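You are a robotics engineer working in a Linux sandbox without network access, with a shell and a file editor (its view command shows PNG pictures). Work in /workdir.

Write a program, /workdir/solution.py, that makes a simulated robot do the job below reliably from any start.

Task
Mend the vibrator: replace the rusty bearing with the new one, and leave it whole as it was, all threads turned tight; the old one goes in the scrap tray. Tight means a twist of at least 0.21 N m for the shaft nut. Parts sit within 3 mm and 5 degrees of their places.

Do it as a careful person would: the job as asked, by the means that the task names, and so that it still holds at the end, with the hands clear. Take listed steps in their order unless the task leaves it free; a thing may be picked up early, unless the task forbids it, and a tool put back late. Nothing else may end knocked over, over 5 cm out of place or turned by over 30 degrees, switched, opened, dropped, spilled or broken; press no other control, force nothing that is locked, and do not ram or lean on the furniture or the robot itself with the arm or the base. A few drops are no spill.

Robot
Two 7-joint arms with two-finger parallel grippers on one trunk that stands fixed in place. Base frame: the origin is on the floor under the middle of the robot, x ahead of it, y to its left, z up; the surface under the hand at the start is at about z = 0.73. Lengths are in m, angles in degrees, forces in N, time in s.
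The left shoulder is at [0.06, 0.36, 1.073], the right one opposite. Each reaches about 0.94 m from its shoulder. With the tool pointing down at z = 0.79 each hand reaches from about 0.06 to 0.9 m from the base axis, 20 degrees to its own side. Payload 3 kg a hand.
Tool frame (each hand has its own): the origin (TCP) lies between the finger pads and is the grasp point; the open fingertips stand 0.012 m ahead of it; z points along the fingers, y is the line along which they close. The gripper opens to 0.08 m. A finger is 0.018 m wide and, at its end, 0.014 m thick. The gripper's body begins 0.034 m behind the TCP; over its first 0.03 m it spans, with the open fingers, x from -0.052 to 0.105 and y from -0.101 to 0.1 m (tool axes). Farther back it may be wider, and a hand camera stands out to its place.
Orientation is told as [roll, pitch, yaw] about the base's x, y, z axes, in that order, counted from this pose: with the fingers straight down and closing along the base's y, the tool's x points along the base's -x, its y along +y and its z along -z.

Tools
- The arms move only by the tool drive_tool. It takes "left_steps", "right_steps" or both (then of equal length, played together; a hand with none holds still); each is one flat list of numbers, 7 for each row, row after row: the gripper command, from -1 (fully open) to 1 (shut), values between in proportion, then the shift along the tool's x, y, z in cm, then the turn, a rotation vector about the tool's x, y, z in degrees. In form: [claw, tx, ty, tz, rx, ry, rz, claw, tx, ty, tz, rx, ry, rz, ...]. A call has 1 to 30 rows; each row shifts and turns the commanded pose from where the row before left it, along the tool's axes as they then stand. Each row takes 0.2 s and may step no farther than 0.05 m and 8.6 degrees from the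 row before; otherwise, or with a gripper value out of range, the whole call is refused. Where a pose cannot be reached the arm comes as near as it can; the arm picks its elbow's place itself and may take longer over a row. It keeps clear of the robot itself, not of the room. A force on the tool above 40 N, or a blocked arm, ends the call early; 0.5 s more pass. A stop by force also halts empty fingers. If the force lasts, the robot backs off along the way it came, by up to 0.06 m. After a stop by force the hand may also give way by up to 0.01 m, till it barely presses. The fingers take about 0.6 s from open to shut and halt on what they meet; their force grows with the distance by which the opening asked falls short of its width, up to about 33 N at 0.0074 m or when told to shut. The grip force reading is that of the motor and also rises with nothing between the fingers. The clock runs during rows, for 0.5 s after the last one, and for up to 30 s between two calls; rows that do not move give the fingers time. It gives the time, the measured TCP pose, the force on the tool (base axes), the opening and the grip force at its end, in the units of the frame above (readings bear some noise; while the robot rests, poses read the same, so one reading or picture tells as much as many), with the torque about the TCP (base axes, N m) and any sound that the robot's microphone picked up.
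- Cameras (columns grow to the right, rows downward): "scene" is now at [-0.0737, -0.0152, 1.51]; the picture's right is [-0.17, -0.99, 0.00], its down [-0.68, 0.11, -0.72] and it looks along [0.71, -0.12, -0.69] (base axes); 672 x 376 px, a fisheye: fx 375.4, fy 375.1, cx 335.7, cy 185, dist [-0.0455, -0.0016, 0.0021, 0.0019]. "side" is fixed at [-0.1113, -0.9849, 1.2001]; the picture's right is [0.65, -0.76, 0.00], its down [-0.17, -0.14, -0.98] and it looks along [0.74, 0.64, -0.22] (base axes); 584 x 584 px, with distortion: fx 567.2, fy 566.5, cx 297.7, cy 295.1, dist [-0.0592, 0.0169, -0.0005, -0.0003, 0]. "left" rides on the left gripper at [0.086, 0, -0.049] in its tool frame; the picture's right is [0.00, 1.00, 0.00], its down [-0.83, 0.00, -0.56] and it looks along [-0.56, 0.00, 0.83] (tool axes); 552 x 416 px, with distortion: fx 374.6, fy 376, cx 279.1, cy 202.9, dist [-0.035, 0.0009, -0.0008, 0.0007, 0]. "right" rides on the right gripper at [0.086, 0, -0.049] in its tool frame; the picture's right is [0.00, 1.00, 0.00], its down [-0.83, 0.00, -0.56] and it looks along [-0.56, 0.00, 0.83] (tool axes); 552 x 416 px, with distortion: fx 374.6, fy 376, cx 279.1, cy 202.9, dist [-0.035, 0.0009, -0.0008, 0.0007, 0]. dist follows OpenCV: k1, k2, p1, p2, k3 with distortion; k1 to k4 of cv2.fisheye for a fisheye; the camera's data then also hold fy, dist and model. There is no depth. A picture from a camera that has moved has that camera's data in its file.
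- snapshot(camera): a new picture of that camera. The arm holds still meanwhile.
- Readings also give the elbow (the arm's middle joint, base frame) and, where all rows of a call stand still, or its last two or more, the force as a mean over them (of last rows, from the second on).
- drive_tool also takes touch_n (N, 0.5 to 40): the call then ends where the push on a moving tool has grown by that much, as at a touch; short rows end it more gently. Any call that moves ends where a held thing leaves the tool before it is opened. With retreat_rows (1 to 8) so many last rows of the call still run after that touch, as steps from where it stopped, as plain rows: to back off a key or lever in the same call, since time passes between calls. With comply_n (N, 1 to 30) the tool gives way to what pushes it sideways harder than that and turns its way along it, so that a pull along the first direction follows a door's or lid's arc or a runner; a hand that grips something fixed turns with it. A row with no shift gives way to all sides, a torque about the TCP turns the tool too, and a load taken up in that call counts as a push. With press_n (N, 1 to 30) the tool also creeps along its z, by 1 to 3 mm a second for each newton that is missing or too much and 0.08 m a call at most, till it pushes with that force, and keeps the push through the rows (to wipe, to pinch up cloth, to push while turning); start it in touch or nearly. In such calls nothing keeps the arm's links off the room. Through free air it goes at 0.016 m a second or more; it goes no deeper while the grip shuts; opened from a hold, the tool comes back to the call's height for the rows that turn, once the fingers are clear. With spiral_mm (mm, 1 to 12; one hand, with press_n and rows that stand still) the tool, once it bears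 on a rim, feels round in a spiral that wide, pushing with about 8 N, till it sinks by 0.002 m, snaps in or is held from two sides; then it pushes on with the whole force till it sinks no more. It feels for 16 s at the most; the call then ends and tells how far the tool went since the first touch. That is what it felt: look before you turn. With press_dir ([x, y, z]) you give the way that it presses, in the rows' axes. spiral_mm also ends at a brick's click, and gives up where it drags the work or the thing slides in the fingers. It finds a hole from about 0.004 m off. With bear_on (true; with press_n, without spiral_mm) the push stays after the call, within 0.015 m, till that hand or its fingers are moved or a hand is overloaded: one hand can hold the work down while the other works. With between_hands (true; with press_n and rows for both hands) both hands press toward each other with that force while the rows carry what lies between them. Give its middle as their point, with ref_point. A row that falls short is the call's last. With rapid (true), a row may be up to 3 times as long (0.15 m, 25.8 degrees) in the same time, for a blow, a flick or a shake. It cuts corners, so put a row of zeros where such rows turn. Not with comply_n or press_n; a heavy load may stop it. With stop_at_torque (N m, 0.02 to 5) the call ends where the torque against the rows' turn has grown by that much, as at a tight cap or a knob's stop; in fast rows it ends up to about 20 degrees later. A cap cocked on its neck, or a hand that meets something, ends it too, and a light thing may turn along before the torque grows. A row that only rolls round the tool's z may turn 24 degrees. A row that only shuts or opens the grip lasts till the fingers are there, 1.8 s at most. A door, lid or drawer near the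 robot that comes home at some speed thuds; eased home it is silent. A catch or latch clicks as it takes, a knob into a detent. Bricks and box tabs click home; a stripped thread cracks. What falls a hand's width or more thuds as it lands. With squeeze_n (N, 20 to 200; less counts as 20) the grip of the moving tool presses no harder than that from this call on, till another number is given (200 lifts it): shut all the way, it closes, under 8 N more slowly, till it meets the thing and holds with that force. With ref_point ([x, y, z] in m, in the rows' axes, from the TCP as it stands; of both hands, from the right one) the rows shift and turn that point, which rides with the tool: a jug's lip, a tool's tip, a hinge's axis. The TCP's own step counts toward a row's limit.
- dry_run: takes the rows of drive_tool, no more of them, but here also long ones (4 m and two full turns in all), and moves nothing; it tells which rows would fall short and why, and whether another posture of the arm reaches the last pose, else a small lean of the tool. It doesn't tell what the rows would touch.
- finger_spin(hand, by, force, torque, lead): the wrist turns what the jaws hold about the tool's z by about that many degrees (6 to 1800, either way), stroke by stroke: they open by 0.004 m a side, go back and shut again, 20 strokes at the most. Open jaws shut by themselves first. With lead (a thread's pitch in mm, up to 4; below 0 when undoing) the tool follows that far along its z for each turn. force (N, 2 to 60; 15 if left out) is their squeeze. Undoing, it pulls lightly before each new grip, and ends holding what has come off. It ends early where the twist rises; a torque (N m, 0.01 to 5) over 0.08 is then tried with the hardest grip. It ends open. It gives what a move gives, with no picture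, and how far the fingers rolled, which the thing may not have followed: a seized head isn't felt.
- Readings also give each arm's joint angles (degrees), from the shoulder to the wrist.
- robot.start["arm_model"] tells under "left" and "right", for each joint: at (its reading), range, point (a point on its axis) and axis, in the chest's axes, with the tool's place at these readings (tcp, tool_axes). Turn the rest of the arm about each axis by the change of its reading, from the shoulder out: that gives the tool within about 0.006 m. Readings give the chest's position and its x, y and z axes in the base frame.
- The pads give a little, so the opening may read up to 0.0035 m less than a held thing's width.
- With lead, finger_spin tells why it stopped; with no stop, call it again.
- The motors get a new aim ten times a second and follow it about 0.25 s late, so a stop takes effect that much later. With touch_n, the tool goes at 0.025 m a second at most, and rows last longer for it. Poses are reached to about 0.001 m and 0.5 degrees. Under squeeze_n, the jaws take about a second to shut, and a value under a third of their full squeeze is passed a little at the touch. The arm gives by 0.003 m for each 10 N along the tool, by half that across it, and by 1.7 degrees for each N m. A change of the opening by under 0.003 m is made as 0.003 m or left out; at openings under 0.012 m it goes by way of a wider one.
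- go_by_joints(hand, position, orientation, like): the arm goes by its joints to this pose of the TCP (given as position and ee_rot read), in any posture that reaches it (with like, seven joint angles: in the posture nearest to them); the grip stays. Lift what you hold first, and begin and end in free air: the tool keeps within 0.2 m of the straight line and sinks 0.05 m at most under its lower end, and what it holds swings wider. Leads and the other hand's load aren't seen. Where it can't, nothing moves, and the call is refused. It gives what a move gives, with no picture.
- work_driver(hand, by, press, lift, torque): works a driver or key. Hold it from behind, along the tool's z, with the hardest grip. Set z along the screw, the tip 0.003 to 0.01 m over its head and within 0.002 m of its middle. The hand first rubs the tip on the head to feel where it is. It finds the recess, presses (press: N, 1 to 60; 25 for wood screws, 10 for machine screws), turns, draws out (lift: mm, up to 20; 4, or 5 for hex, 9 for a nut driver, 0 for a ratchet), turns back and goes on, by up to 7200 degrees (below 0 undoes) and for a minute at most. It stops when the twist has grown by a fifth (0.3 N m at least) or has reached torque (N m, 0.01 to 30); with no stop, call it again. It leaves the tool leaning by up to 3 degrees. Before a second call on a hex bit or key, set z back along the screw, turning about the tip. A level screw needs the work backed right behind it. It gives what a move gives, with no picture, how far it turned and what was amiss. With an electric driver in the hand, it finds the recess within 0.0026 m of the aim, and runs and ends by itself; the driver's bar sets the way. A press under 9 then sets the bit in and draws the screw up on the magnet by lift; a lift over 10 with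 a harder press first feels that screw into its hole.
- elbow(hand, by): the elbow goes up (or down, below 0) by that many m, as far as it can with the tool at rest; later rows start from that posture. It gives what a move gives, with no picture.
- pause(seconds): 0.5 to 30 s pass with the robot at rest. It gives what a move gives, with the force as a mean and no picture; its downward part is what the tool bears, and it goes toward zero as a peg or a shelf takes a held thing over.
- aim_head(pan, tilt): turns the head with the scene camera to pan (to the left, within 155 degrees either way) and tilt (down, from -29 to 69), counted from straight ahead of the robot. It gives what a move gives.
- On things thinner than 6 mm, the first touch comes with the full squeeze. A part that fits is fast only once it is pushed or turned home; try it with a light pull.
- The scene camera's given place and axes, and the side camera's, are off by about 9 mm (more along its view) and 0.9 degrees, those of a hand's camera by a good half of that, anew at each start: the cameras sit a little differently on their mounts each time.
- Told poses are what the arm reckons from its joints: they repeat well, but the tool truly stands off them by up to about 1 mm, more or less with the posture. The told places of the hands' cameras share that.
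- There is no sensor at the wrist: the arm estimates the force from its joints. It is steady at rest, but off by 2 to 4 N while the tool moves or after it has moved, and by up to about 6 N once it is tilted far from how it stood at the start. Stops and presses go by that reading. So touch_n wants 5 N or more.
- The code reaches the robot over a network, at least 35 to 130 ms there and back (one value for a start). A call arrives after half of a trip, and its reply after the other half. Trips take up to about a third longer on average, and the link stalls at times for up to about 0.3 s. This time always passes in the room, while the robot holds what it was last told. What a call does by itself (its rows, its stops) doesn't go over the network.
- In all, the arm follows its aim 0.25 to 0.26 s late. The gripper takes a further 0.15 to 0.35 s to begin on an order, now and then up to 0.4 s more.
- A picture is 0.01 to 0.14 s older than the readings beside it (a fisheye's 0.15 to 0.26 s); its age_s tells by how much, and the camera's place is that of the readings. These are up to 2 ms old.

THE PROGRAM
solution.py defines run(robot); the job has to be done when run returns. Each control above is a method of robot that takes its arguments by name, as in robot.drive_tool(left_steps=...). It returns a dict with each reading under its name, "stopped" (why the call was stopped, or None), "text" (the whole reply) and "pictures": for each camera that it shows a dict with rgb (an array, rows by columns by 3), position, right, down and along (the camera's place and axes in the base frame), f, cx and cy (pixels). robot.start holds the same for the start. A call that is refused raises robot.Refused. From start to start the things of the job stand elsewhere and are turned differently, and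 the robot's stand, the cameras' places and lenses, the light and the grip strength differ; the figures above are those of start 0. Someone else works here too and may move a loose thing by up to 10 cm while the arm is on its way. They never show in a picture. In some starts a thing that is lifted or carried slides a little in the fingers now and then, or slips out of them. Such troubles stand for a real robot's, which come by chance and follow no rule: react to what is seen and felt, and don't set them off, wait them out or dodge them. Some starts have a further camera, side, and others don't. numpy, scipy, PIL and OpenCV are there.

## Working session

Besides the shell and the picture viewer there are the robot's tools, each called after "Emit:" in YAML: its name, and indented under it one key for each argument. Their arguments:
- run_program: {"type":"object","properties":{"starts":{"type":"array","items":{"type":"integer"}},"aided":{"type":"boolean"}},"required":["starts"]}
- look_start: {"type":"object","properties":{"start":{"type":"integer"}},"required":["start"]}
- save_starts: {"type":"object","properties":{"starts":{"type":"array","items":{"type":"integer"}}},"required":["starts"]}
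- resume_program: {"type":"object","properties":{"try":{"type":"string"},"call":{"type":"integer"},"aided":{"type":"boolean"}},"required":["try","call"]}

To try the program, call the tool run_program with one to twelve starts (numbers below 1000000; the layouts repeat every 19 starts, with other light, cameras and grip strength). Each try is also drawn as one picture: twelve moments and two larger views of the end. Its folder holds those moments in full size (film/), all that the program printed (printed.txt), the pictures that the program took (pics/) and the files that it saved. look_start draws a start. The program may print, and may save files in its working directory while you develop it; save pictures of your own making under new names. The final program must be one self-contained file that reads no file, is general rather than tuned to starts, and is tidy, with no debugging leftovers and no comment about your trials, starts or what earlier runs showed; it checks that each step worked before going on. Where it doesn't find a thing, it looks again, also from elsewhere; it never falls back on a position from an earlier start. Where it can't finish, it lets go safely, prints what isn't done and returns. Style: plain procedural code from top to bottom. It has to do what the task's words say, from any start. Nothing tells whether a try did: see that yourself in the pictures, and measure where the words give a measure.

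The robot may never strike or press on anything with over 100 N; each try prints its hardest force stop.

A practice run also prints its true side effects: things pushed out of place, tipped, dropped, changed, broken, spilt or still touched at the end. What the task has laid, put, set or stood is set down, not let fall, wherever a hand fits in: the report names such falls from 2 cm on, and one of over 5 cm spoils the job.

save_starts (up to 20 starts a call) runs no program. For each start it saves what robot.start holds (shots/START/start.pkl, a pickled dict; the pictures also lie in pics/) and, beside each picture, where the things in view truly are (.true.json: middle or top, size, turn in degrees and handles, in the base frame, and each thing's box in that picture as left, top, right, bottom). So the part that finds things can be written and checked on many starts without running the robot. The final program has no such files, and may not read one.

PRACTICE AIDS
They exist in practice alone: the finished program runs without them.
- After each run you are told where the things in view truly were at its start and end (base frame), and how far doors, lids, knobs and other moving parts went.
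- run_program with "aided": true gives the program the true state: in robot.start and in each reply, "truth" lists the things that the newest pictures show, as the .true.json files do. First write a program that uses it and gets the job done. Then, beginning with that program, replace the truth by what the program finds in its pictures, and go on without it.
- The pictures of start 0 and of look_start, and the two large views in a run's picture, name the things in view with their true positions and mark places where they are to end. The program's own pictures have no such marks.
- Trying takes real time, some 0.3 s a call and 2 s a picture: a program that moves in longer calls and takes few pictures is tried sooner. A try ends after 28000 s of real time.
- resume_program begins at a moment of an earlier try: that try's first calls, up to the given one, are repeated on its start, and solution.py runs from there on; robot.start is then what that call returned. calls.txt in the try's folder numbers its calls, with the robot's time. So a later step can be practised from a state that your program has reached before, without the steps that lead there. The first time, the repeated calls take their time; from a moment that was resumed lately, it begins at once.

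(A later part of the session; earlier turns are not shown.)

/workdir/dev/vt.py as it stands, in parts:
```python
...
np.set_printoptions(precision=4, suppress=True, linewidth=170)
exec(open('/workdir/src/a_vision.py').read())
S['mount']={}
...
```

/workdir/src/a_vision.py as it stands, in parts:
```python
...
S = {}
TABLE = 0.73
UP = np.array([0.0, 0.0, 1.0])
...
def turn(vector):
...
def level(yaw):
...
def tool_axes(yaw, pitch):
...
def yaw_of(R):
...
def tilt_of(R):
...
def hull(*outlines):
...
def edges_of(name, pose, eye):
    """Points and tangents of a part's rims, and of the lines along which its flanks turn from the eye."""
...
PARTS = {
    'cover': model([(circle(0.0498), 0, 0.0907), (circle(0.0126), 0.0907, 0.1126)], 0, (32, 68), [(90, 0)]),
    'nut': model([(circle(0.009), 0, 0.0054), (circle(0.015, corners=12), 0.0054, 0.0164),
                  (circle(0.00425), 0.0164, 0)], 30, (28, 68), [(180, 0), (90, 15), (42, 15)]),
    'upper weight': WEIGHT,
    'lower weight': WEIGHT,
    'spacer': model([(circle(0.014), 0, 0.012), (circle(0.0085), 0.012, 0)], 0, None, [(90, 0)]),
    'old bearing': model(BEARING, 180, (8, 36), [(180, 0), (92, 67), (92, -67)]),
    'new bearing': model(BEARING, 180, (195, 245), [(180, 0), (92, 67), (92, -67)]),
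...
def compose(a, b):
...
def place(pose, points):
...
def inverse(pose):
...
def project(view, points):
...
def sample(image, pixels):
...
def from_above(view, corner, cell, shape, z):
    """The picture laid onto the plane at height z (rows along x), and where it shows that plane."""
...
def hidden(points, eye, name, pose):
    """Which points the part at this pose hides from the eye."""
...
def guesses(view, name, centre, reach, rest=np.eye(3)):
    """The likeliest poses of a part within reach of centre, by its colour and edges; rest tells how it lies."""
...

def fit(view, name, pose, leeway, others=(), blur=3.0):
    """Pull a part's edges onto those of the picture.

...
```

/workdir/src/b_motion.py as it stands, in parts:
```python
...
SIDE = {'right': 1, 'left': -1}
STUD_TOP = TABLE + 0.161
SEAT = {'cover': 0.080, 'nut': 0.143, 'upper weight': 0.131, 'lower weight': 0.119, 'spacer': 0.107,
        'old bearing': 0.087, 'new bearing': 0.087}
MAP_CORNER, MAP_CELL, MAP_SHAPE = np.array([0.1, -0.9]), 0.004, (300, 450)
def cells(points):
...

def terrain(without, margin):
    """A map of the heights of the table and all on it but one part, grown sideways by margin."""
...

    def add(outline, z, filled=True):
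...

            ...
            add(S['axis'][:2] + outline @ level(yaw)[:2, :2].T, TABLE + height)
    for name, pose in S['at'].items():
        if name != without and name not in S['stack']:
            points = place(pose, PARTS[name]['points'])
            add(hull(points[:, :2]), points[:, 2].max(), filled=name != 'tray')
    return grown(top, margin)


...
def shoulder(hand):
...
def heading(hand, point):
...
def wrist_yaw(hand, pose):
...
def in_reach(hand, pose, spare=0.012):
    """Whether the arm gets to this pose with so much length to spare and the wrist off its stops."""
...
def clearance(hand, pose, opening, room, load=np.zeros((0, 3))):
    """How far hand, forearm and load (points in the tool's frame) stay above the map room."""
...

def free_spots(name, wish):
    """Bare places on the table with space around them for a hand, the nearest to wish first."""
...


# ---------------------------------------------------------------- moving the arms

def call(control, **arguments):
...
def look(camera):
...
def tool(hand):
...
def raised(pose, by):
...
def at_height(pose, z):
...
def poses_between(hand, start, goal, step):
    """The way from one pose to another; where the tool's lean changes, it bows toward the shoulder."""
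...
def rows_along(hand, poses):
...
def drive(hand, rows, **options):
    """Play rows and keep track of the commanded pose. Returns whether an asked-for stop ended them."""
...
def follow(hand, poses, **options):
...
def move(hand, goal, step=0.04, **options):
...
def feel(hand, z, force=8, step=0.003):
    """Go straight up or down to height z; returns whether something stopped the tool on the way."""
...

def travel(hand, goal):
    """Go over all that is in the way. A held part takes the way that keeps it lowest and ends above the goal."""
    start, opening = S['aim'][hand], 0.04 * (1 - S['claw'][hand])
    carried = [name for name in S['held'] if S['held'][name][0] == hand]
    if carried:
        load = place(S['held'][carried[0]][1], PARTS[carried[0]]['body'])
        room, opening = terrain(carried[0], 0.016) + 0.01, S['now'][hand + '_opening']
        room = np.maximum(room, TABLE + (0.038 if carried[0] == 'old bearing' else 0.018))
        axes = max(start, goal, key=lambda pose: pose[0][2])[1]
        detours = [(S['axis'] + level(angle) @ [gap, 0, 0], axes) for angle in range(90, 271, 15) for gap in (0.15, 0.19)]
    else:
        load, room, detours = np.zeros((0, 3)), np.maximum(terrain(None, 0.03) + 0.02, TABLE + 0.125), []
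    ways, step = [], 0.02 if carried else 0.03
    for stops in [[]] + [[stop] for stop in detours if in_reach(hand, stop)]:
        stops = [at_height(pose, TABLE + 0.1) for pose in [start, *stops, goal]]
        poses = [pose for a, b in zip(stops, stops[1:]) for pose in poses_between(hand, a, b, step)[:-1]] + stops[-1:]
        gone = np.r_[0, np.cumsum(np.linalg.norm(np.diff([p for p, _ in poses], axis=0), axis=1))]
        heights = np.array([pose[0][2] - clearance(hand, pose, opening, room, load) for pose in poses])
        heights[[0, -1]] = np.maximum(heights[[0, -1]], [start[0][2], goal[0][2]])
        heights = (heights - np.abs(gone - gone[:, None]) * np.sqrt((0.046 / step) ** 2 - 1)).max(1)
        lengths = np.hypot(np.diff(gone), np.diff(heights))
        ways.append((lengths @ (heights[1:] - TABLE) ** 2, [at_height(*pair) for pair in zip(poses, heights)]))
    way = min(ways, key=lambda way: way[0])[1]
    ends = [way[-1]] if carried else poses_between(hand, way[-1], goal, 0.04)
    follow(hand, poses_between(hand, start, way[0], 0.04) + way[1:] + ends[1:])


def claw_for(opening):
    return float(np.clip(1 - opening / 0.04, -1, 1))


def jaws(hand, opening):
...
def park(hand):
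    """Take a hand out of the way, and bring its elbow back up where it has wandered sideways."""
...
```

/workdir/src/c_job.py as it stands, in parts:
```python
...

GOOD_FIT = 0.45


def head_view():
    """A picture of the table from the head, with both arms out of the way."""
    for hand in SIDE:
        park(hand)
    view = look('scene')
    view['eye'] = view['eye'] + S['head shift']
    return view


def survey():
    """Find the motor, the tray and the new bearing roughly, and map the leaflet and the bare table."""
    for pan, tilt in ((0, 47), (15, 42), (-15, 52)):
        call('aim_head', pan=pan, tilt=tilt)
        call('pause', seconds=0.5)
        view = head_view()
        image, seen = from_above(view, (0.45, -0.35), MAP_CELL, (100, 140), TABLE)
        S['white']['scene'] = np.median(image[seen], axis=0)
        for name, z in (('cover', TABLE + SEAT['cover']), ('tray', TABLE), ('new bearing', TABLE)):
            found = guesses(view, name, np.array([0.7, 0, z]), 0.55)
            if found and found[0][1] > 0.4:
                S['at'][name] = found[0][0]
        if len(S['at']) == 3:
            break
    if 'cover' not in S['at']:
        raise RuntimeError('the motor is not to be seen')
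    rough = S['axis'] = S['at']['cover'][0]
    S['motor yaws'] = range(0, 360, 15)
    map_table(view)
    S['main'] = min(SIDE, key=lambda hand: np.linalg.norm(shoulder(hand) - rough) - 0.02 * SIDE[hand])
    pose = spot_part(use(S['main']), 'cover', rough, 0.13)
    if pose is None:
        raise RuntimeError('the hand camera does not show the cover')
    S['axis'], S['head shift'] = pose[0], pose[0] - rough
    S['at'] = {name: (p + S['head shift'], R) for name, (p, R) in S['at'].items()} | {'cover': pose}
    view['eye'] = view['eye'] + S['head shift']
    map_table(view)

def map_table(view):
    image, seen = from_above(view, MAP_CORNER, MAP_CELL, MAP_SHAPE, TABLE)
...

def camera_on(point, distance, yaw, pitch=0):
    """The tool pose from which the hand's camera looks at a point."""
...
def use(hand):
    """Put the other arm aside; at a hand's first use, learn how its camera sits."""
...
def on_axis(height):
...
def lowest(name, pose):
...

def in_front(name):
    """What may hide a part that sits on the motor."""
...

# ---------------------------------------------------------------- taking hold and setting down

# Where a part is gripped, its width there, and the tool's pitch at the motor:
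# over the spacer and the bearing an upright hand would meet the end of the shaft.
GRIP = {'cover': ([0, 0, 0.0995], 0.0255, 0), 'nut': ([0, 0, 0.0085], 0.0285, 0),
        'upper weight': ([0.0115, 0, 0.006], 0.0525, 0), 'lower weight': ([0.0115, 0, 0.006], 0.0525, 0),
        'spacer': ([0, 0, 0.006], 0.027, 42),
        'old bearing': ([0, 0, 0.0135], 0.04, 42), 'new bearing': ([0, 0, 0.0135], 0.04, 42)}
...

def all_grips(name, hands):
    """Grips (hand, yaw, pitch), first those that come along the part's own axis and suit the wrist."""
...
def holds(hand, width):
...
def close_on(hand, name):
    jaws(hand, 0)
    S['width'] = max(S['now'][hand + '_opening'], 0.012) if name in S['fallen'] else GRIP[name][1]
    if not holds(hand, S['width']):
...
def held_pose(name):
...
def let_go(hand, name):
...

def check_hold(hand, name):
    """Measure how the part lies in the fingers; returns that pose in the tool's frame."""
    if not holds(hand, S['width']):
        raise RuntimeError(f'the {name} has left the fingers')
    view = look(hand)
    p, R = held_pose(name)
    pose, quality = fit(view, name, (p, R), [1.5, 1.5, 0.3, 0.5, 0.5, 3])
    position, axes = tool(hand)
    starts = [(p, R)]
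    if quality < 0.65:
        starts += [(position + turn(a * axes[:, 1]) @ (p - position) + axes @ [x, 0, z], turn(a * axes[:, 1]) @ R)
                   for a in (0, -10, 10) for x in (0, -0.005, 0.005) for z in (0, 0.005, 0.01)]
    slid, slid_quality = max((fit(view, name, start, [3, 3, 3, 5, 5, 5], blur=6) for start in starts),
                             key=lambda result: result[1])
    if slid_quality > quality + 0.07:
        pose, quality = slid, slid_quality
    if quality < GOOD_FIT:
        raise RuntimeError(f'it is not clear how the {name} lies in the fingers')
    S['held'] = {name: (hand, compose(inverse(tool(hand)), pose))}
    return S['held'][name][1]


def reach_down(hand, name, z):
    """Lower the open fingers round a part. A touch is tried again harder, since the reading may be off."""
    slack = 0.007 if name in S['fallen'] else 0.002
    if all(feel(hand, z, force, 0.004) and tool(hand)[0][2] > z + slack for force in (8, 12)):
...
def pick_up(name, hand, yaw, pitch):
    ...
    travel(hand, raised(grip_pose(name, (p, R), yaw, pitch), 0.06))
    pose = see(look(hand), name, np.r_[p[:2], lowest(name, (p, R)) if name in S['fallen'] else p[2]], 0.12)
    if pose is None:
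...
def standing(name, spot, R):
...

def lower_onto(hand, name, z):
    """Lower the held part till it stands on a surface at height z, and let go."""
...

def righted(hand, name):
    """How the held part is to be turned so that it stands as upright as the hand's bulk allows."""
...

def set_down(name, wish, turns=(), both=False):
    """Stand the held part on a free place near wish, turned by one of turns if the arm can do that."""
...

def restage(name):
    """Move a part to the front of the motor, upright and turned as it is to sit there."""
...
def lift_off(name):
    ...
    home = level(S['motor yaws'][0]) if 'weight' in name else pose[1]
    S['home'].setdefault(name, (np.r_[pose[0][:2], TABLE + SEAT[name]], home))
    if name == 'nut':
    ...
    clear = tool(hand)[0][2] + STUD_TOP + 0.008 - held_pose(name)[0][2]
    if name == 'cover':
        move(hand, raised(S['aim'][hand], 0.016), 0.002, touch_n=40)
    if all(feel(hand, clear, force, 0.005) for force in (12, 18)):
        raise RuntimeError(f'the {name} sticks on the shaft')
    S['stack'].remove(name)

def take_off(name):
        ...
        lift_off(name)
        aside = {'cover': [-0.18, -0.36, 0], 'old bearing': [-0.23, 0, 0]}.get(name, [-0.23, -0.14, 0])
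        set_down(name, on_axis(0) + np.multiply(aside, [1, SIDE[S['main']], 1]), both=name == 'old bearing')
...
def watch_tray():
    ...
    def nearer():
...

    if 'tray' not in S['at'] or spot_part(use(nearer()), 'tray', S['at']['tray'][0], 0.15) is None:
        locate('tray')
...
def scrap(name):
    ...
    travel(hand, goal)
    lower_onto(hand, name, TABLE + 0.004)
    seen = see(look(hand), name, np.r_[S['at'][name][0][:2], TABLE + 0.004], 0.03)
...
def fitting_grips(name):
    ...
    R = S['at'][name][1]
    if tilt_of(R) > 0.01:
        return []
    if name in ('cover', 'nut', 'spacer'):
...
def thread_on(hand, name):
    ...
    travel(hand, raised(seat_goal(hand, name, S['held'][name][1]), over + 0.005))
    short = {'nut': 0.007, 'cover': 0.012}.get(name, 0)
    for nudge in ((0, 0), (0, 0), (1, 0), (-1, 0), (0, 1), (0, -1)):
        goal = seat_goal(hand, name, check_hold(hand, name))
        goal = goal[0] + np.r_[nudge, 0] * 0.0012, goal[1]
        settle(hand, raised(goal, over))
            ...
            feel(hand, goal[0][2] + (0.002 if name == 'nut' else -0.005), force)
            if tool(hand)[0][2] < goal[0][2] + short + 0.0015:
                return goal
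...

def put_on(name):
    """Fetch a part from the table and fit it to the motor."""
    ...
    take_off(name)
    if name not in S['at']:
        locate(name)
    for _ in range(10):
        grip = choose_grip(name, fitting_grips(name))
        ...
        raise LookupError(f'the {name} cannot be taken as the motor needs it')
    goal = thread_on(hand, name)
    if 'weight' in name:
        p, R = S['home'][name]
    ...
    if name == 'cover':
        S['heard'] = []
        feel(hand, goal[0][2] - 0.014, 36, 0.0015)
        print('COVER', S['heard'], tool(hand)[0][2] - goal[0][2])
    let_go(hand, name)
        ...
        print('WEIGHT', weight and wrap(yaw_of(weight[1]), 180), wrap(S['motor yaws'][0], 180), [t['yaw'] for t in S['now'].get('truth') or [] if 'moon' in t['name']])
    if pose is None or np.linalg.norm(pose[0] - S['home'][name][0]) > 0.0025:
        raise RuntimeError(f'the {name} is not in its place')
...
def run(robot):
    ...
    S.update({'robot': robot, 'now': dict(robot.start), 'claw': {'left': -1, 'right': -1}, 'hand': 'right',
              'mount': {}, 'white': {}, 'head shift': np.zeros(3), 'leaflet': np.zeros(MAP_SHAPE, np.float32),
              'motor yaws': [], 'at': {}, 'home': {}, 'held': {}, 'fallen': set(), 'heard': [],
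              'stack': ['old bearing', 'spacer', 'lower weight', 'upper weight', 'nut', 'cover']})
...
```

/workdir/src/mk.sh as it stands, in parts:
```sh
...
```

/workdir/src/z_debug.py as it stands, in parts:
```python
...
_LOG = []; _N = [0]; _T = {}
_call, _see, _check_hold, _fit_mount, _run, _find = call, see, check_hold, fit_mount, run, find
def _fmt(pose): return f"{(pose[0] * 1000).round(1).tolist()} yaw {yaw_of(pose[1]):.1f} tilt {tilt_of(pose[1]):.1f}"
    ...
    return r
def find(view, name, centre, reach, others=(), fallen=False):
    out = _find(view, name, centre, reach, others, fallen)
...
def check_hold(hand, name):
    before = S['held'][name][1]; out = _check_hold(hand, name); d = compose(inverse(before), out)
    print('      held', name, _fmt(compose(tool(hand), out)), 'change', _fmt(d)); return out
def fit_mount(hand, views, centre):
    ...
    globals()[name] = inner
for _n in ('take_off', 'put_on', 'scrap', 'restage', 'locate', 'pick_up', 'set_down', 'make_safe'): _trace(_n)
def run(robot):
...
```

```bash
cd /workdir; cp src/a_vision.py dev/a_v3.py; cp src/b_motion.py dev/b_v2.py; cp src/c_job.py dev/c_v2.py
python - <<'E'
import re
a=open('/workdir/src/a_vision.py').read()
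i=a.index('def fit(view, name, pose, leeway')
a=a[:i]+'''def edges_near(view, name, pose, pivot, others):
    """The picture's edges on either side of each edge point that the part shows at this pose.

    Returns their strengths and offsets (px), how each point moves across its edge as the part
    shifts and turns about pivot, and the offset that still counts as a match.
    """
    points, tangents = edges_of(name, pose, view['eye'])
    shown = ~np.any([hidden(points, view['eye'], *thing) for thing in [(name, pose), *others]], axis=0)
    pixels = project(view, points)
    tangent = project(view, points + 1e-4 * tangents) - pixels
    tangent /= np.linalg.norm(tangent, axis=1, keepdims=True) + 1e-12
    normal = tangent[:, ::-1] * [1, -1]
    shown &= sample(view['free'], pixels[:, None] + normal[:, None] * [[-3], [0], [3]]).min(1) > 0.999
    if shown.sum() < 25:
        return None
    points, pixels, tangent, normal = points[shown], pixels[shown], tangent[shown], normal[shown]
    offsets = np.arange(-16, 16.1, 0.5)
    line = pixels[:, None] + normal[:, None] * offsets[:, None]

    def strength(way, other_way):
        step = sum(sample(view['image'], line + (k * other_way + way)[:, None])
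                   - sample(view['image'], line + (k * other_way - way)[:, None]) for k in (-1, 0, 1))
        return np.linalg.norm(step, axis=2) / 3

    edge = np.maximum(strength(normal, tangent) - strength(tangent, normal), 0)
    edge *= sample(cv2.erode(view['free'], np.ones((5, 5))), line) > 0.999
    peak, where = np.zeros_like(edge), np.tile(offsets, (len(edge), 1))
    inner, before, after = edge[:, 1:-1], edge[:, :-2], edge[:, 2:]
    peak[:, 1:-1] = ((inner > before) & (inner >= after)) * inner ** 2 / (inner ** 2 + 15 ** 2)
    where[:, 1:-1] += 0.25 * np.clip((after - before) / np.maximum(2 * inner - before - after, 1e-6), -1, 1)
    motions = [*np.eye(3), *(np.cross(axis, points - pivot) for axis in np.eye(3))]
    slopes = np.stack([((project(view, points + 1e-5 * m) - pixels) * normal).sum(1) / 1e-5 for m in motions], 1)
    tolerance = np.maximum(1.2, 0.0004 * view['f'] / np.linalg.norm(points - view['eye'], axis=1))
    return peak, where, slopes, tolerance[:, None]


def fit(views, name, pose, leeway, others=(), blur=3.0):
    """Pull a part's edges onto those of the pictures; others are the things that may hide it.

    leeway tells how far the pose may be off: shifts (mm) and turns along the base's axes.
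    Returns the pose and how well the edges agree, from 0 to 1; of several views, in the second best.
    """
    part, (p, R) = PARTS[name], pose
    unit = np.array(leeway, float) * np.repeat([0.001, np.pi / 180], 3)
    moved, middle = np.zeros(6), UP * part['height'] * 0.7
    for width in (blur, blur / 2, 1.0, 0.8):
        pivot = p + R @ middle
        found = [edges for view in views if (edges := edges_near(view, name, (p, R), pivot, others))]
        if len(found) < min(len(views), 2):
            return (p, R), 0.0
        peak, where, slopes, _ = (np.vstack(values) for values in zip(*found))
        slopes, step = slopes * unit, np.zeros(6)
        for _ in range(8):
            pull = peak * np.exp(-0.5 * ((where - (slopes @ step)[:, None]) / width) ** 2)
            trust = pull.sum(1) / (pull.sum(1) + 0.2)
            target = (pull * where).sum(1) / (pull.sum(1) + 1e-9)
            weighted = slopes.T * trust / (4 * width ** 2)
            step = np.linalg.solve(weighted @ slopes + np.eye(6), weighted @ target - moved)
        moved += step
        R = turn(np.degrees(step[3:] * unit[3:])) @ R
        p = pivot + step[:3] * unit[:3] - R @ middle
    agreement = [(peak * np.exp(-0.5 * ((where - (slopes @ (step * unit))[:, None]) / tolerance) ** 2)).max(1).sum()
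                 / max(len(peak), 0.3 * len(part['points'])) for peak, where, slopes, tolerance in found]
    return (p, R), float(sorted(agreement)[-2:][0])
'''
a=a.replace("0, None, [(90, 0)]),\n    'old","0, None, [(90, 0), (27, 0)]),\n    'old")
open('/workdir/src/a_vision.py','w').write(a)

b=open('/workdir/src/b_motion.py').read()
i=b.index('def free_spots'); j=b.index('# ---------------------------------------------------------------- moving the arms')
b=b[:i]+'''def loose_things(without):
    return {name: pose[0] for name, pose in S['at'].items() if name != without and name not in S['stack']}


def crowded(name, points):
    """Which of these points bring the part near some other loose thing."""
    return sum((np.linalg.norm(points[..., :2] - p[:2], axis=-1) < PARTS[name]['radius'] + PARTS[other]['radius'] + 0.03
                for other, p in loose_things(name).items()), np.zeros(points.shape[:-1])) > 0


def free_spots(name, wish):
    """Bare places with space around them for a hand; first those near wish that have a free way to the motor."""
    spots = np.argwhere(S['bare'][::5, ::5]) * 5 * MAP_CELL + MAP_CORNER
    others = [(S['axis'], 0.21)] + [(p, 0.2 if {name, other} & {'cover', 'tray'} else 0.115)
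                                    for other, p in loose_things(name).items()]
    for point, gap in others:
        spots = spots[np.linalg.norm(spots - point[:2], axis=1) > gap]
    blocked = crowded(name, np.linspace(spots, S['axis'][:2], 20)).any(0)
    spots = spots[np.argsort(np.linalg.norm(spots - wish[:2], axis=1) + 0.12 * blocked)]
    return np.c_[spots, np.full(len(spots), TABLE)]


'''+b[j:]
i=b.index('def travel'); j=b.index('def claw_for')
b=b[:i]+'''def travel(hand, goal):
    """Go over all that is in the way. A held part takes a low way clear of other things and ends above the goal."""
    start, opening = S['aim'][hand], 0.04 * (1 - S['claw'][hand])
    name = next((name for name in S['held'] if S['held'][name][0] == hand), None)
    if name:
        load = place(S['held'][name][1], PARTS[name]['body'])
        room, opening = terrain(name, 0.016) + 0.01, S['now'][hand + '_opening']
        room = np.maximum(room, TABLE + (0.038 if name == 'old bearing' else 0.018))
        axes = max(start, goal, key=lambda pose: pose[0][2])[1]
        detours = [(S['axis'] + level(angle) @ [gap, 0, 0], axes)
                   for angle in range(90, 271, 15) for gap in (0.15, 0.19, 0.25, 0.32)]
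    else:
        load, room, detours = np.zeros((0, 3)), np.maximum(terrain(None, 0.03) + 0.02, TABLE + 0.125), []
    ways, step = [], 0.02 if name else 0.03
    for stops in [[]] + [[stop] for stop in detours if in_reach(hand, stop)]:
        stops = [at_height(pose, TABLE + 0.1) for pose in [start, *stops, goal]]
        poses = [pose for a, b in zip(stops, stops[1:]) for pose in poses_between(hand, a, b, step)[:-1]] + stops[-1:]
        points = np.array([p for p, _ in poses])
        gone = np.r_[0, np.cumsum(np.linalg.norm(np.diff(points, axis=0), axis=1))]
        heights = np.array([pose[0][2] - clearance(hand, pose, opening, room, load) for pose in poses])
        heights[[0, -1]] = np.maximum(heights[[0, -1]], [start[0][2], goal[0][2]])
        heights = (heights - np.abs(gone - gone[:, None]) * np.sqrt((0.046 / step) ** 2 - 1)).max(1)
        risk = (heights - TABLE) ** 2 + (0.006 * crowded(name, points) if name else 0)
        ways.append((np.hypot(np.diff(gone), np.diff(heights)) @ risk[1:],
                     [at_height(*pair) for pair in zip(poses, heights)]))
    way = min(ways, key=lambda way: way[0])[1]
    ends = [way[-1]] if name else poses_between(hand, way[-1], goal, 0.04)
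    follow(hand, poses_between(hand, start, way[0], 0.04) + way[1:] + ends[1:])


'''+b[j:]
b=b.replace('''    for name, pose in S['at'].items():
        if name != without and name not in S['stack']:
            points = place(pose, PARTS[name]['points'])
            add(hull(points[:, :2]), points[:, 2].max(), filled=name != 'tray')
''','''    for name in loose_things(without):
        points = place(S['at'][name], PARTS[name]['points'])
        add(hull(points[:, :2]), points[:, 2].max(), filled=name != 'tray')
''')
lt=b[b.index('def loose_things'):b.index('def crowded')]
b=b.replace(lt,'').replace('def terrain(',lt+'def terrain(')
open('/workdir/src/b_motion.py','w').write(b)

c=open('/workdir/src/c_job.py').read()
def between(s,a_,b_,new):
    i=s.index(a_); j=s.index(b_,i); return s[:i]+new+s[j:]
c=between(c,'GOOD_FIT = 0.45','def map_table','''GOOD_FIT = 0.45
ON_THE_LEVEL, ANY_WAY = [3, 3, 1.5, 0, 0, 4], [4, 4, 5, 12, 12, 6]


def survey():
    """Find the motor, the tray and the new bearing, and map the leaflet and the bare table."""
    for hand in SIDE:
        park(hand)
    for pan, tilt in ((0, 47), (15, 42), (-15, 52)):
        call('aim_head', pan=pan, tilt=tilt)
        call('pause', seconds=0.5)
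        view = look('scene')
        image, seen = from_above(view, (0.45, -0.35), MAP_CELL, (100, 140), TABLE)
        S['white']['scene'] = np.median(image[seen], axis=0)
        for name, z in (('cover', TABLE + SEAT['cover']), ('tray', TABLE), ('new bearing', TABLE)):
            found = guesses(view, name, np.array([0.7, 0, z]), 0.55)
            if found and found[0][1] > 0.4:
                S['at'][name] = found[0][0]
        if len(S['at']) == 3:
            break
    if 'cover' not in S['at']:
        raise RuntimeError('the motor is not to be seen')
    rough = S['axis'] = S['at']['cover'][0]
    S['motor yaws'] = range(0, 360, 15)
    map_table(view)
    S['main'] = min(SIDE, key=lambda hand: np.linalg.norm(shoulder(hand) - rough) - 0.02 * SIDE[hand])
    if not spot_part(use(S['main']), 'cover', rough, 0.13):
        raise RuntimeError('the hand camera does not show the cover')
    S['axis'] = S['at']['cover'][0]
    shift = (S['axis'] - rough) * [1, 1, 0]
    S['at'].update({name: (p + shift, S['at'][name][1]) for name, p in loose_things(None).items()})
    view['eye'] = view['eye'] + shift
    map_table(view)
    for name in {'tray', 'new bearing'} - set(S['at']):
        locate(name)


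''')
c=between(c,'def in_front','# ---------------------------------------------------------------- taking hold','''def upright(name):
    return tilt_of(S['at'][name][1]) < 0.01


def levelled(pose):
    return (pose[0], level(yaw_of(pose[1]))) if tilt_of(pose[1]) < 5 else pose


def on_shaft(name, pose):
    return (name != 'tray' and np.linalg.norm((pose[0] - S['axis'])[:2]) < 0.004 and tilt_of(pose[1]) < 15
            and TABLE + SEAT[name] - 0.004 < pose[0][2] < STUD_TOP)


def in_front(name):
    """What may hide a part that sits on the motor."""
    if name == 'cover':
        return []
    above = S['stack'][S['stack'].index(name) + 1:] if name in S['stack'] else []
    shaft = 'shaft', (on_axis(SEAT['old bearing']), np.eye(3))
    return [(other, S['at'][other]) for other in above if other in S['at']] + [shaft]


def believe(name, fits, least):
    """Remember the best of the fitted poses, if it is good enough and not inside something else."""
    room = terrain(name, 0)
    for pose, quality in sorted(fits, key=lambda result: -result[1]):
        core = place(pose, PARTS[name]['core'])
        buried = np.mean(core[:, 2] < room[tuple(cells(core).T)] - 0.003)
        if quality > least and (name in S['stack'] or on_shaft(name, pose) or buried < 0.35):
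            S['at'][name] = levelled(pose)
            return S['at'][name]
    return None


def see(view, name, centre, reach):
    """The part's pose, if the view shows it as it was known to lie, or upright near centre."""
    starts = [guess for guess, _ in guesses(view, name, centre, reach)]
    starts += [levelled(S['at'][name])] if name in S['at'] else []
    fits = [fit([view], name, start, ON_THE_LEVEL, in_front(name)) for start in starts]
    return believe(name, fits, GOOD_FIT - 0.1 * (name in S['stack']) + 0.1 * (name == 'tray'))


def viewpoints(hand, point, distance, yaw):
    """Up to three tool poses from which the hand's camera looks at a point, about along yaw if it can."""
    room = terrain(None, 0.02)
    goals = [camera_on(point, distance, yaw + change) for change in (0, 45, -45, 90, -90, 135, -135, 180)]
    return [goal for goal in goals if in_reach(hand, goal) and clearance(hand, goal, 0.08, room) > 0.01][:3]


def spot_part(hand, name, centre, reach):
    """Look for an upright part around centre from high up, from one side and then from others."""
    distance = 0.36 if centre[2] < TABLE + 0.01 else 0.22
    for goal in viewpoints(hand, centre + UP * PARTS[name]['height'], distance, heading(hand, centre)):
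        travel(hand, goal)
        if see(look(hand), name, centre, reach):
            return True
    return False


def search(name, centre, reach):
    """Look around centre from three sides for a part that may lie in any way; two views must agree."""
    x, y, _ = S['axis'] - centre
    high = centre[2] > TABLE + 0.05
    goals = {hand: viewpoints(hand, centre, 0.24 if high else 0.32,
                              heading(hand, centre) if high else np.degrees(np.arctan2(y, x))) for hand in SIDE}
    hand = max(SIDE, key=lambda hand: (len(goals[hand]), hand == S['hand']))
    if len(goals[hand]) < 2:
        return False
    views = []
    for goal in sorted(goals[use(hand)], key=lambda goal: wrist_yaw(hand, goal)):
        travel(hand, goal)
        views.append(look(hand))
    starts = [guess for view in views for rest in [np.eye(3), *PARTS[name]['toppled']]
              for guess, _ in guesses(view, name, centre, reach, rest)]
    if high:
        starts += [guess for height in np.arange(SEAT[name], 0.16, 0.005)
                   for guess, _ in guesses(views[1], name, on_axis(height), 0.002)[:1]]
    return believe(name, [fit(views, name, start, ANY_WAY, in_front(name), blur=6) for start in starts], GOOD_FIT)


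def locate(name):
    """Find a part that is not where it was thought to be: on the table, on the motor or on its shaft."""
    last = np.r_[S['at'].pop(name, [S['axis']])[0][:2], TABLE]
    if name in S['stack']:
        S['stack'].remove(name)
    table = [on_axis(0) + [x, y, 0] for x in (-0.33, -0.11, 0.11) for y in (-0.36, -0.12, 0.12, 0.36)]
    places = [(p, 0.17) for p in table + [last]]
    if name != 'tray':
        places += [(on_axis(height), 0.06) for height in (0.095, 0.135)]
    places.sort(key=lambda spot: np.linalg.norm((spot[0] - last)[:2]) - spot[0][2] / 2)
    if not any(search(name, centre, reach) for centre, reach in places):
        raise LookupError(f'the {name} is not to be found')
    if on_shaft(name, S['at'][name]):
        S['at'][name] = S['at'][name][0], level(yaw_of(S['at'][name][1]))
        S['stack'].append(name)


''')
c=between(c,"GRIP = {'cover'",'def all_grips','''GRIP = {'cover': (0.0985, 0.0255, 0), 'nut': (0.0075, 0.0285, 0),
        'upper weight': (0.006, 0.0525, 0), 'lower weight': (0.006, 0.0525, 0), 'spacer': (0.006, 0.027, 42),
        'old bearing': (0.0125, 0.04, 42), 'new bearing': (0.0125, 0.04, 42)}


def open_width(name):
    return min(GRIP[name][1] + 0.024, 0.08)


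def grip_pose(name, pose, yaw, pitch):
    """The tool's pose for a grip across the part's axis, midway between its faces and with just the fingertips."""
    axes, middle = tool_axes(yaw, pitch), place(pose, UP * GRIP[name][0])
    across = (place(pose, PARTS[name]['points']) - middle) @ axes[:, 1]
    back = pose[1][:, 2] if 'bearing' in name and tilt_of(pose[1]) < 135 else UP
    shift = axes[:, 1] * (across.max() + across.min()) / 2 * ('weight' in name)
    return middle + shift + back * (0.0085 + 0.003 * abs(pitch) / 42), axes


def grip_yaws(name):
    """The tool's yaws at which the fingers find opposite faces of the part as it lies."""
    R = S['at'][name][1]
    sideways = 35 < tilt_of(R) < 145
    x, y, _ = R[:, 2 if sideways else 0]
    if 'weight' in name:
        turns = np.add.outer([90, 270], [0] if sideways or name in S['stack'] else [0, 11, -11, 23, -23]).ravel()
    elif sideways or ('bearing' in name and tilt_of(R) > 90):
        turns = np.array([0, 180])
    else:
        turns = np.arange(0, 360, 30 if name == 'nut' else 5)
    return np.degrees(np.arctan2(y, x)) + turns


''')
c=c.replace("# Where a part is gripped, its width there,","# How high on its axis a part is gripped, its width there,")
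c=c.replace("""max(S['now'][hand + '_opening'], 0.012) if name in S['fallen'] else GRIP[name][1]""","""GRIP[name][1] if upright(name) else max(S['now'][hand + '_opening'], 0.012)""")
c=between(c,'def check_hold','def reach_down','''def check_hold(hand, name):
    """Measure how the part lies in the fingers now; returns whether the picture tells."""
    if not holds(hand, S['width']):
        raise RuntimeError(f'the {name} has left the fingers')
    views = [look(hand)]
    p, R = held_pose(name)
    pose, quality = fit(views, name, (p, R), [1.5, 1.5, 1, 0.5, 0.5, 3])
    position, axes = tool(hand)
    starts = [(p, R)]
    if quality < 0.6:
        starts += [(position + turn(a * axes[:, 1]) @ (p - position) + axes @ [x, 0, z], turn(a * axes[:, 1]) @ R)
                   for a in (0, -10, 10) for x in (0, -0.005, 0.005) for z in (0, 0.005, 0.01, 0.015)]
    slid, slid_quality = max((fit(views, name, start, [3, 3, 3, 5, 5, 5], blur=6) for start in starts),
                             key=lambda result: result[1])
    if slid_quality > quality + 0.07:
        pose, quality = slid, slid_quality
    if quality > GOOD_FIT:
        S['held'] = {name: (hand, compose(inverse(tool(hand)), pose))}
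    return quality > GOOD_FIT


''')
c=c.replace("slack = 0.007 if name in S['fallen'] else 0.002","slack = 0.002 if name in S['stack'] else 0.006")
c=c.replace("np.r_[p[:2], lowest(name, (p, R)) if name in S['fallen'] else p[2]]","np.r_[p[:2], lowest(name, (p, R))]")
c=between(c,'def lower_onto','def righted','''def lower_onto(hand, name, z, sure):
    """Lower the held part till it stands on a surface at height z, and let go; sure: its hold is known."""
    rest = z + tool(hand)[0][2] - lowest(name, held_pose(name))
    for force in (7, 11):
        if not feel(hand, rest - 0.014, force):
            raise RuntimeError(f'nothing bears the {name}')
        if tool(hand)[0][2] < rest + 0.003:
            break
    if sure and tool(hand)[0][2] > rest + 0.012:
        row, column = cells(tool(hand)[0])
        S['bare'][max(row - 20, 0):row + 20, column - 20:column + 20] = False
        raise RuntimeError(f'something lies under the {name}')
    let_go(hand, name)
    move(hand, raised(S['aim'][hand], 0.06))


''')
c=between(c,'def set_down','def restage','''def table_goal(hand, name, wish, turns, both):
    """A tool pose that stands the held part near wish, turned by one of turns if the arm can do that."""
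    held, R, room = S['held'][name][1], righted(hand, name), terrain(name, 0.03)
    spots = [spot for spot in free_spots(name, wish)
             if not both or all(np.linalg.norm((spot - shoulder(arm))[:2]) < 0.7 for arm in SIDE)]
    for by in [*turns, 0, 45, -45, 90, -90, 135, -135]:
        for spot in spots[:80]:
            goal = compose(standing(name, spot, level(by) @ R), inverse(held))
            if in_reach(hand, goal, 0.03) and clearance(hand, goal, open_width(name), room) > -0.0025:
                return goal
    raise RuntimeError(f'there is no place for the {name}')


def set_down(name, wish, turns=(), both=False):
    """Stand the held part on a free place of the table; both: within reach of both arms."""
    hand = S['held'][name][0]
    for _ in range(3):
        travel(hand, table_goal(hand, name, wish, turns, both))
        before, turns = held_pose(name), ()
        sure = check_hold(hand, name)
        if tilt_of(before[1].T @ held_pose(name)[1]) < 4:
            break
    lower_onto(hand, name, TABLE, sure)
    if not see(look(hand), name, np.r_[S['at'][name][0][:2], TABLE], 0.12):
        raise RuntimeError(f'the {name} is not to be seen where it was set down')


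''')
c=c.replace("""    S['home'].setdefault(name, (np.r_[pose[0][:2], TABLE + SEAT[name]], home))""","""    S['home'].setdefault(name, (pose[0], home))""")
c=c.replace("""spot_part(use(nearer()), 'tray', S['at']['tray'][0], 0.15) is None:""","""not spot_part(use(nearer()), 'tray', S['at']['tray'][0], 0.15):""").replace("if 'tray' not in S['at'] or not spot_part","if not spot_part")
c=c.replace("lower_onto(hand, name, TABLE + 0.004)","lower_onto(hand, name, TABLE + 0.004, check_hold(hand, name))")
c=c.replace("""    if tilt_of(R) > 0.01:
        return []""","""    if not upright(name):
        return []""")
c=c.replace("""    short = {'nut': 0.007, 'cover': 0.012}.get(name, 0)""","""    short = {'nut': 0.01, 'cover': 0.005}.get(name, 0.003)""")
c=c.replace("""        goal = seat_goal(hand, name, check_hold(hand, name))
""","""        if not check_hold(hand, name):
            raise RuntimeError(f'it is not clear how the {name} lies in the fingers')
        goal = seat_goal(hand, name, S['held'][name][1])
""").replace("goal[0][2] + short + 0.0015","goal[0][2] + short")
c=c.replace("""    if name not in S['at']:
        locate(name)
    for _ in range(10)""","""    for _ in range(10)""")
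c=c.replace("""    goal = thread_on(hand, name)
""","""    S['heard'] = []
    goal = thread_on(hand, name)
""")
c=c.replace("""    if name == 'cover':
        S['heard'] = []
        feel(hand, goal[0][2] - 0.014, 36, 0.0015)
        print('COVER', S['heard'], tool(hand)[0][2] - goal[0][2])
""","""    if name == 'cover':
        press_home(hand, goal[0][2])
""")
c=c.replace("def put_on(name):",'''def press_home(hand, z):
    """Press the cover down till it is heard to snap on."""
    for step in (0.0015, 0.003, 0.005):
        feel(hand, z - 0.016, 35, step)
        print('COVER', S['heard'], tool(hand)[0][2] - z)
        if any('snap' in sound for sound in S['heard']):
            return
        move(hand, at_height(S['aim'][hand], z + 0.001))
    raise RuntimeError('the cover does not snap on')


def put_on(name):''')
c=c.replace("np.linalg.norm(pose[0] - S['home'][name][0]) > 0.0025","np.linalg.norm(pose[0] - S['home'][name][0]) > 0.004")
c=c.replace("""'head shift': np.zeros(3), ""","").replace("'fallen': set(), ","")
c=c.replace("aside = {'cover': [-0.18, -0.36, 0], 'old bearing': [-0.23, 0, 0]}.get(name, [-0.23, -0.14, 0])","aside = {'cover': [-0.18, -0.36, 0], 'old bearing': [-0.23, 0, 0]}.get(name, [-0.25, -0.17, 0])")
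open('/workdir/src/c_job.py','w').write(c)

z=open('/workdir/src/z_debug.py').read()
z=z.replace("_call, _see, _check_hold, _fit_mount, _run, _find = call, see, check_hold, fit_mount, run, find","_call, _believe, _check_hold, _fit_mount, _run = call, believe, check_hold, fit_mount, run")
z=between(z,'def find(view','def check_hold','''def believe(name, fits, least):
    out = _believe(name, fits, least); fits = sorted(fits, key=lambda r: -r[1]); far = []
    for p, q in fits:
        if all(np.linalg.norm(p[0] - o[0]) > 0.008 or tilt_of(p[1].T @ o[1]) > 20 for o, _ in far): far.append((p, q))
    print('      find', name, ' | '.join(f'{_fmt(p)} q {q:.2f}' for p, q in far[:2 if len(fits) > 6 else 1]), [round(q, 2) for _, q in far[1:5]], 'NONE' if out is None else '' if np.allclose(out[0], fits[0][0][0]) else 'TAKEN ' + _fmt(out))
    if _LOG: _LOG[-1]['finds'].append((name, fits, out))
    return out
''')
z=z.replace("before = S['held'][name][1]; out = _check_hold(hand, name); d = compose(inverse(before), out)","before = S['held'][name][1]; ok = _check_hold(hand, name); out = S['held'][name][1]; d = compose(inverse(before), out)").replace("'change', _fmt(d)); return out","'' if ok else 'UNCLEAR', 'change', _fmt(d)); return ok")
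z=z.replace("'set_down', 'make_safe')","'set_down', 'make_safe', 'search')")
open('/workdir/src/z_debug.py','w').write(z)
E
sh src/mk.sh; grep -n "fallen\|find(" src/*.py | head; cat dev/x.sh
```

```text
1493 ../solution.py
cd /workdir/src; cat a_vision.py b_motion.py c_job.py z_debug.py $1 > ../solution.py; python -c "import ast;ast.parse(open('/workdir/solution.py').read())"
```

```bash
cd /workdir; wc -l src/*.py dev/a_v3.py dev/b_v2.py dev/c_v2.py; grep -h "^def " src/[abc]_*.py | sed 's/(.*//' | sort | uniq -d; python -m pyflakes solution.py | head
```

```text
   395 src/a_vision.py
   281 src/b_motion.py
   750 src/c_job.py
    67 src/z_debug.py
   398 dev/a_v3.py
   268 dev/b_v2.py
   705 dev/c_v2.py
  2864 total
python3.13: No module named pyflakes
```

```bash
cd /workdir; cat > dev/drop.py <<'E'

import random, sys as _sys
_follow, _persist = follow, persist
_D = {'left': 0, 'p': 0.55, 'only': None, 'high': 0.0}
def follow(hand, poses, **options):
    caller = _sys._getframe(1).f_code.co_name
    if caller == 'travel' and S['held'] and len(poses) > 8 and _D['left'] > 0 and random.random() < _D['p'] and (not _D['only'] or list(S['held'])[0] in _D['only']):
        _D['left'] -= 1
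        rows = rows_along(hand, poses)[:-1]
        ks = list(range(1, len(rows) - 1)); hi = [k for k in ks if poses[k + 1][0][2] > min(p[0][2] for p in poses) + 0.05]
        k = random.choice(hi if hi and random.random() < _D['high'] else ks)
        name = list(S['held'])[0]
        rows = rows[:k] + [[claw_for(open_width(name))] + r[1:] for r in rows[k:k + 3]]
        drive(hand, rows); jaws(hand, 0)
        p = compose(poses[min(k + 1, len(poses) - 1)], S['held'][name][1])[0]
        print('DROP', name, f"r={np.linalg.norm((p - S['axis'])[:2]):.3f} h={p[2] - TABLE:.3f}", p.round(3))
        raise RuntimeError('induced')
    return _follow(hand, poses, **options)
def persist(step, name):
    _D['left'] = 2
    out = _persist(step, name); print('DONE', step.__name__, name); return out
_run0 = _run
def _run(robot):
    random.seed(int(abs(robot.start['right_position'][0]) * 1e4) + 1)
    _run0(robot)
E
cat > dev/dm.py <<'E'
import sys,glob,re
TN={'cover':'cover','nut':'nut','weight':'moon','spacer':'spacer','old bearing':'rusty','new bearing':'new bearing'}
for pat in sys.argv[1:]:
  for d in sorted(glob.glob(f'/workdir/runs/{pat}*'),key=lambda s:(s.split('_')[0],int(s.split('start')[1].split('_')[0]))):
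    try: T=open(d+'/trace.txt').read().split('\n')
    except: continue
    print('##',d.split('/')[-1]); last=''; cur=None
    def flush():
        global cur
        if cur: print('  ',cur['n'],cur['d'],'| T',cur.get('t'),'| F',cur.get('f'),f"s{cur['s']} r{cur['r']}"); cur=None
    for l in T:
        if l.startswith('#'): last=l
        if l.startswith('DROP') or 'Trouble' in l and 'left the tool' in l:
            flush(); key=[v for k,v in TN.items() if k in l[:34]][0]; cur=dict(d=l[5:].split('[')[0] if l[0]=='D' else 'SLIP '+l[17:30],key=key,s=0,r=0,n=last.split()[0])
        elif cur and l.strip().startswith('T ') and cur['key'] in l and 't' not in cur and 'f' not in cur: cur['t']=l[l.index('['):]
        elif cur and l.startswith('== search'): cur['s']+=1
        elif cur and l.startswith('== restage'): cur['r']+=1
        elif cur and l.strip().startswith('find') and 'f' not in cur and 'NONE' not in l:
            qs=re.findall(r'q (\d\.\d+)',l); cur['f']=(l.split('TAKEN')[1]+' TAKEN' if 'TAKEN' in l else l[l.index('['):].split(' q')[0])+' q'+'/'.join(qs)
        elif re.match(r'Trouble|Giving|The hands|Traceback|\w+Error',l) and 'induced' not in l: flush(); print('     !',l[:130],'@',last.split()[0])
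        elif l.startswith('DONE'): flush()
        elif re.match(r'END|The vib',l): flush(); print('  ',l)
E
sh dev/x.sh /workdir/dev/drop.py
```

```text
(no output)
```

Emit:
run_program:
  starts: [1,8,17,12,13,14]
  aided: true

```text
start 1: the program ran to its end; ended at 622 s after 307 calls; force stops 0; side effects: none; picture: runs/022_start1/film.png
truly, at the start (base frame, m): new bearing middle [0.78, 0.12, 0.74], turned 162.0 degrees; weight cover middle [0.73, 0.0, 0.867], turned -90.0 degrees; scrap tray top [0.753, 0.285, 0.734], turned -86.0 degrees
truly, at the end (base frame, m): new bearing middle [0.73, 0.0, 0.827], turned 90.0 degrees; half-moon weight middle [0.584, -0.145, 0.736], turned -93.0 degrees; half-moon weight middle [0.482, -0.062, 0.736], turned -85.0 degrees; shaft nut middle [0.644, -0.163, 0.738], turned 92.0 degrees; weight cover middle [0.56, -0.359, 0.786], turned -90.0 degrees; rusty bearing middle [0.758, 0.291, 0.744], turned 48.0 degrees; scrap tray top [0.753, 0.285, 0.734], turned -86.0 degrees

start 8: the program ran to its end; ended at 860 s after 346 calls; force stops 1, the hardest at 40 N; side effects: none; picture: runs/022_start8/film.png
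truly, at the start (base frame, m): new bearing middle [0.528, 0.04, 0.74], turned 17.0 degrees; weight cover middle [0.68, -0.1, 0.867], turned -90.0 degrees; scrap tray top [0.842, 0.034, 0.734], turned -70.0 degrees
truly, at the end (base frame, m):

start 17: the program ran to its end; ended at 427 s after 189 calls; force stops 0; side effects: vb nut on the floor; picture: runs/022_start17/film.png
truly, at the start (base frame, m): new bearing middle [0.549, 0.228, 0.74], turned 84.0 degrees; weight cover middle [0.68, 0.1, 0.867], turned -90.0 degrees; scrap tray top [0.94, 0.226, 0.734], turned -87.0 degrees; leaflet middle [0.879, -0.207, 0.863], turned -74.0 degrees
truly, at the end (base frame, m): new bearing middle [0.549, 0.228, 0.74], turned 84.0 degrees; half-moon weight middle [0.668, 0.1, 0.855], turned -90.0 degrees; half-moon weight middle [0.668, 0.1, 0.867], turned -90.0 degrees; weight cover middle [0.583, 0.384, 0.786], turned -90.0 degrees; rusty bearing middle [0.68, 0.1, 0.827], turned -90.0 degrees; scrap tray top [0.94, 0.226, 0.734], turned -87.0 degrees

start 12: the program ran to its end; ended at 872 s after 418 calls; force stops 0; side effects: none; picture: runs/022_start12/film.png
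truly, at the start (base frame, m): new bearing middle [0.619, 0.141, 0.74], turned -24.0 degrees; weight cover middle [0.73, 0.0, 0.867], turned -90.0 degrees; scrap tray top [0.903, 0.249, 0.734], turned -109.0 degrees
truly, at the end (base frame, m): new bearing middle [0.73, 0.001, 0.827], turned -90.0 degrees; half-moon weight middle [0.719, 0.0, 0.855], turned -86.0 degrees; half-moon weight middle [0.718, -0.001, 0.867], turned -86.0 degrees; weight cover middle [0.523, -0.158, 0.781], turned 125.0 degrees; rusty bearing middle [0.888, 0.249, 0.744], turned -95.0 degrees; scrap tray top [0.903, 0.249, 0.734], turned -109.0 degrees

start 13: the program ran to its end; ended at 512 s after 251 calls; force stops 0; side effects: none; picture: runs/022_start13/film.png
truly, at the start (base frame, m): new bearing middle [0.526, -0.157, 0.74], turned 171.0 degrees; weight cover middle [0.68, -0.1, 0.867], turned -90.0 degrees; scrap tray top [0.756, 0.135, 0.734], turned 8.0 degrees
truly, at the end (base frame, m): new bearing middle [0.68, -0.1, 0.827], turned 90.0 degrees; half-moon weight middle [0.504, -0.001, 0.736], turned -85.0 degrees; half-moon weight middle [0.448, -0.021, 0.736], turned -90.0 degrees; shaft nut middle [0.419, -0.221, 0.738], turned -172.0 degrees; weight cover middle [0.584, -0.347, 0.786], turned -92.0 degrees; rusty bearing middle [0.752, 0.138, 0.744], turned -42.0 degrees; scrap tray top [0.756, 0.135, 0.734], turned 8.0 degrees

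start 14: the program ran to its end; ended at 1016 s after 488 calls; force stops 0; side effects: none; picture: runs/022_start14/film.png
truly, at the start (base frame, m): new bearing middle [0.626, 0.087, 0.74], turned -18.0 degrees; weight cover middle [0.73, -0.15, 0.867], turned -90.0 degrees; scrap tray top [0.78, 0.068, 0.734], turned -89.0 degrees
truly, at the end (base frame, m): new bearing middle [0.73, -0.149, 0.827], turned -90.0 degrees; weight cover middle [0.73, -0.15, 0.867], turned -90.0 degrees; rusty bearing middle [0.778, 0.062, 0.744], turned -137.0 degrees; scrap tray top [0.78, 0.068, 0.734], turned -89.0 degrees
```

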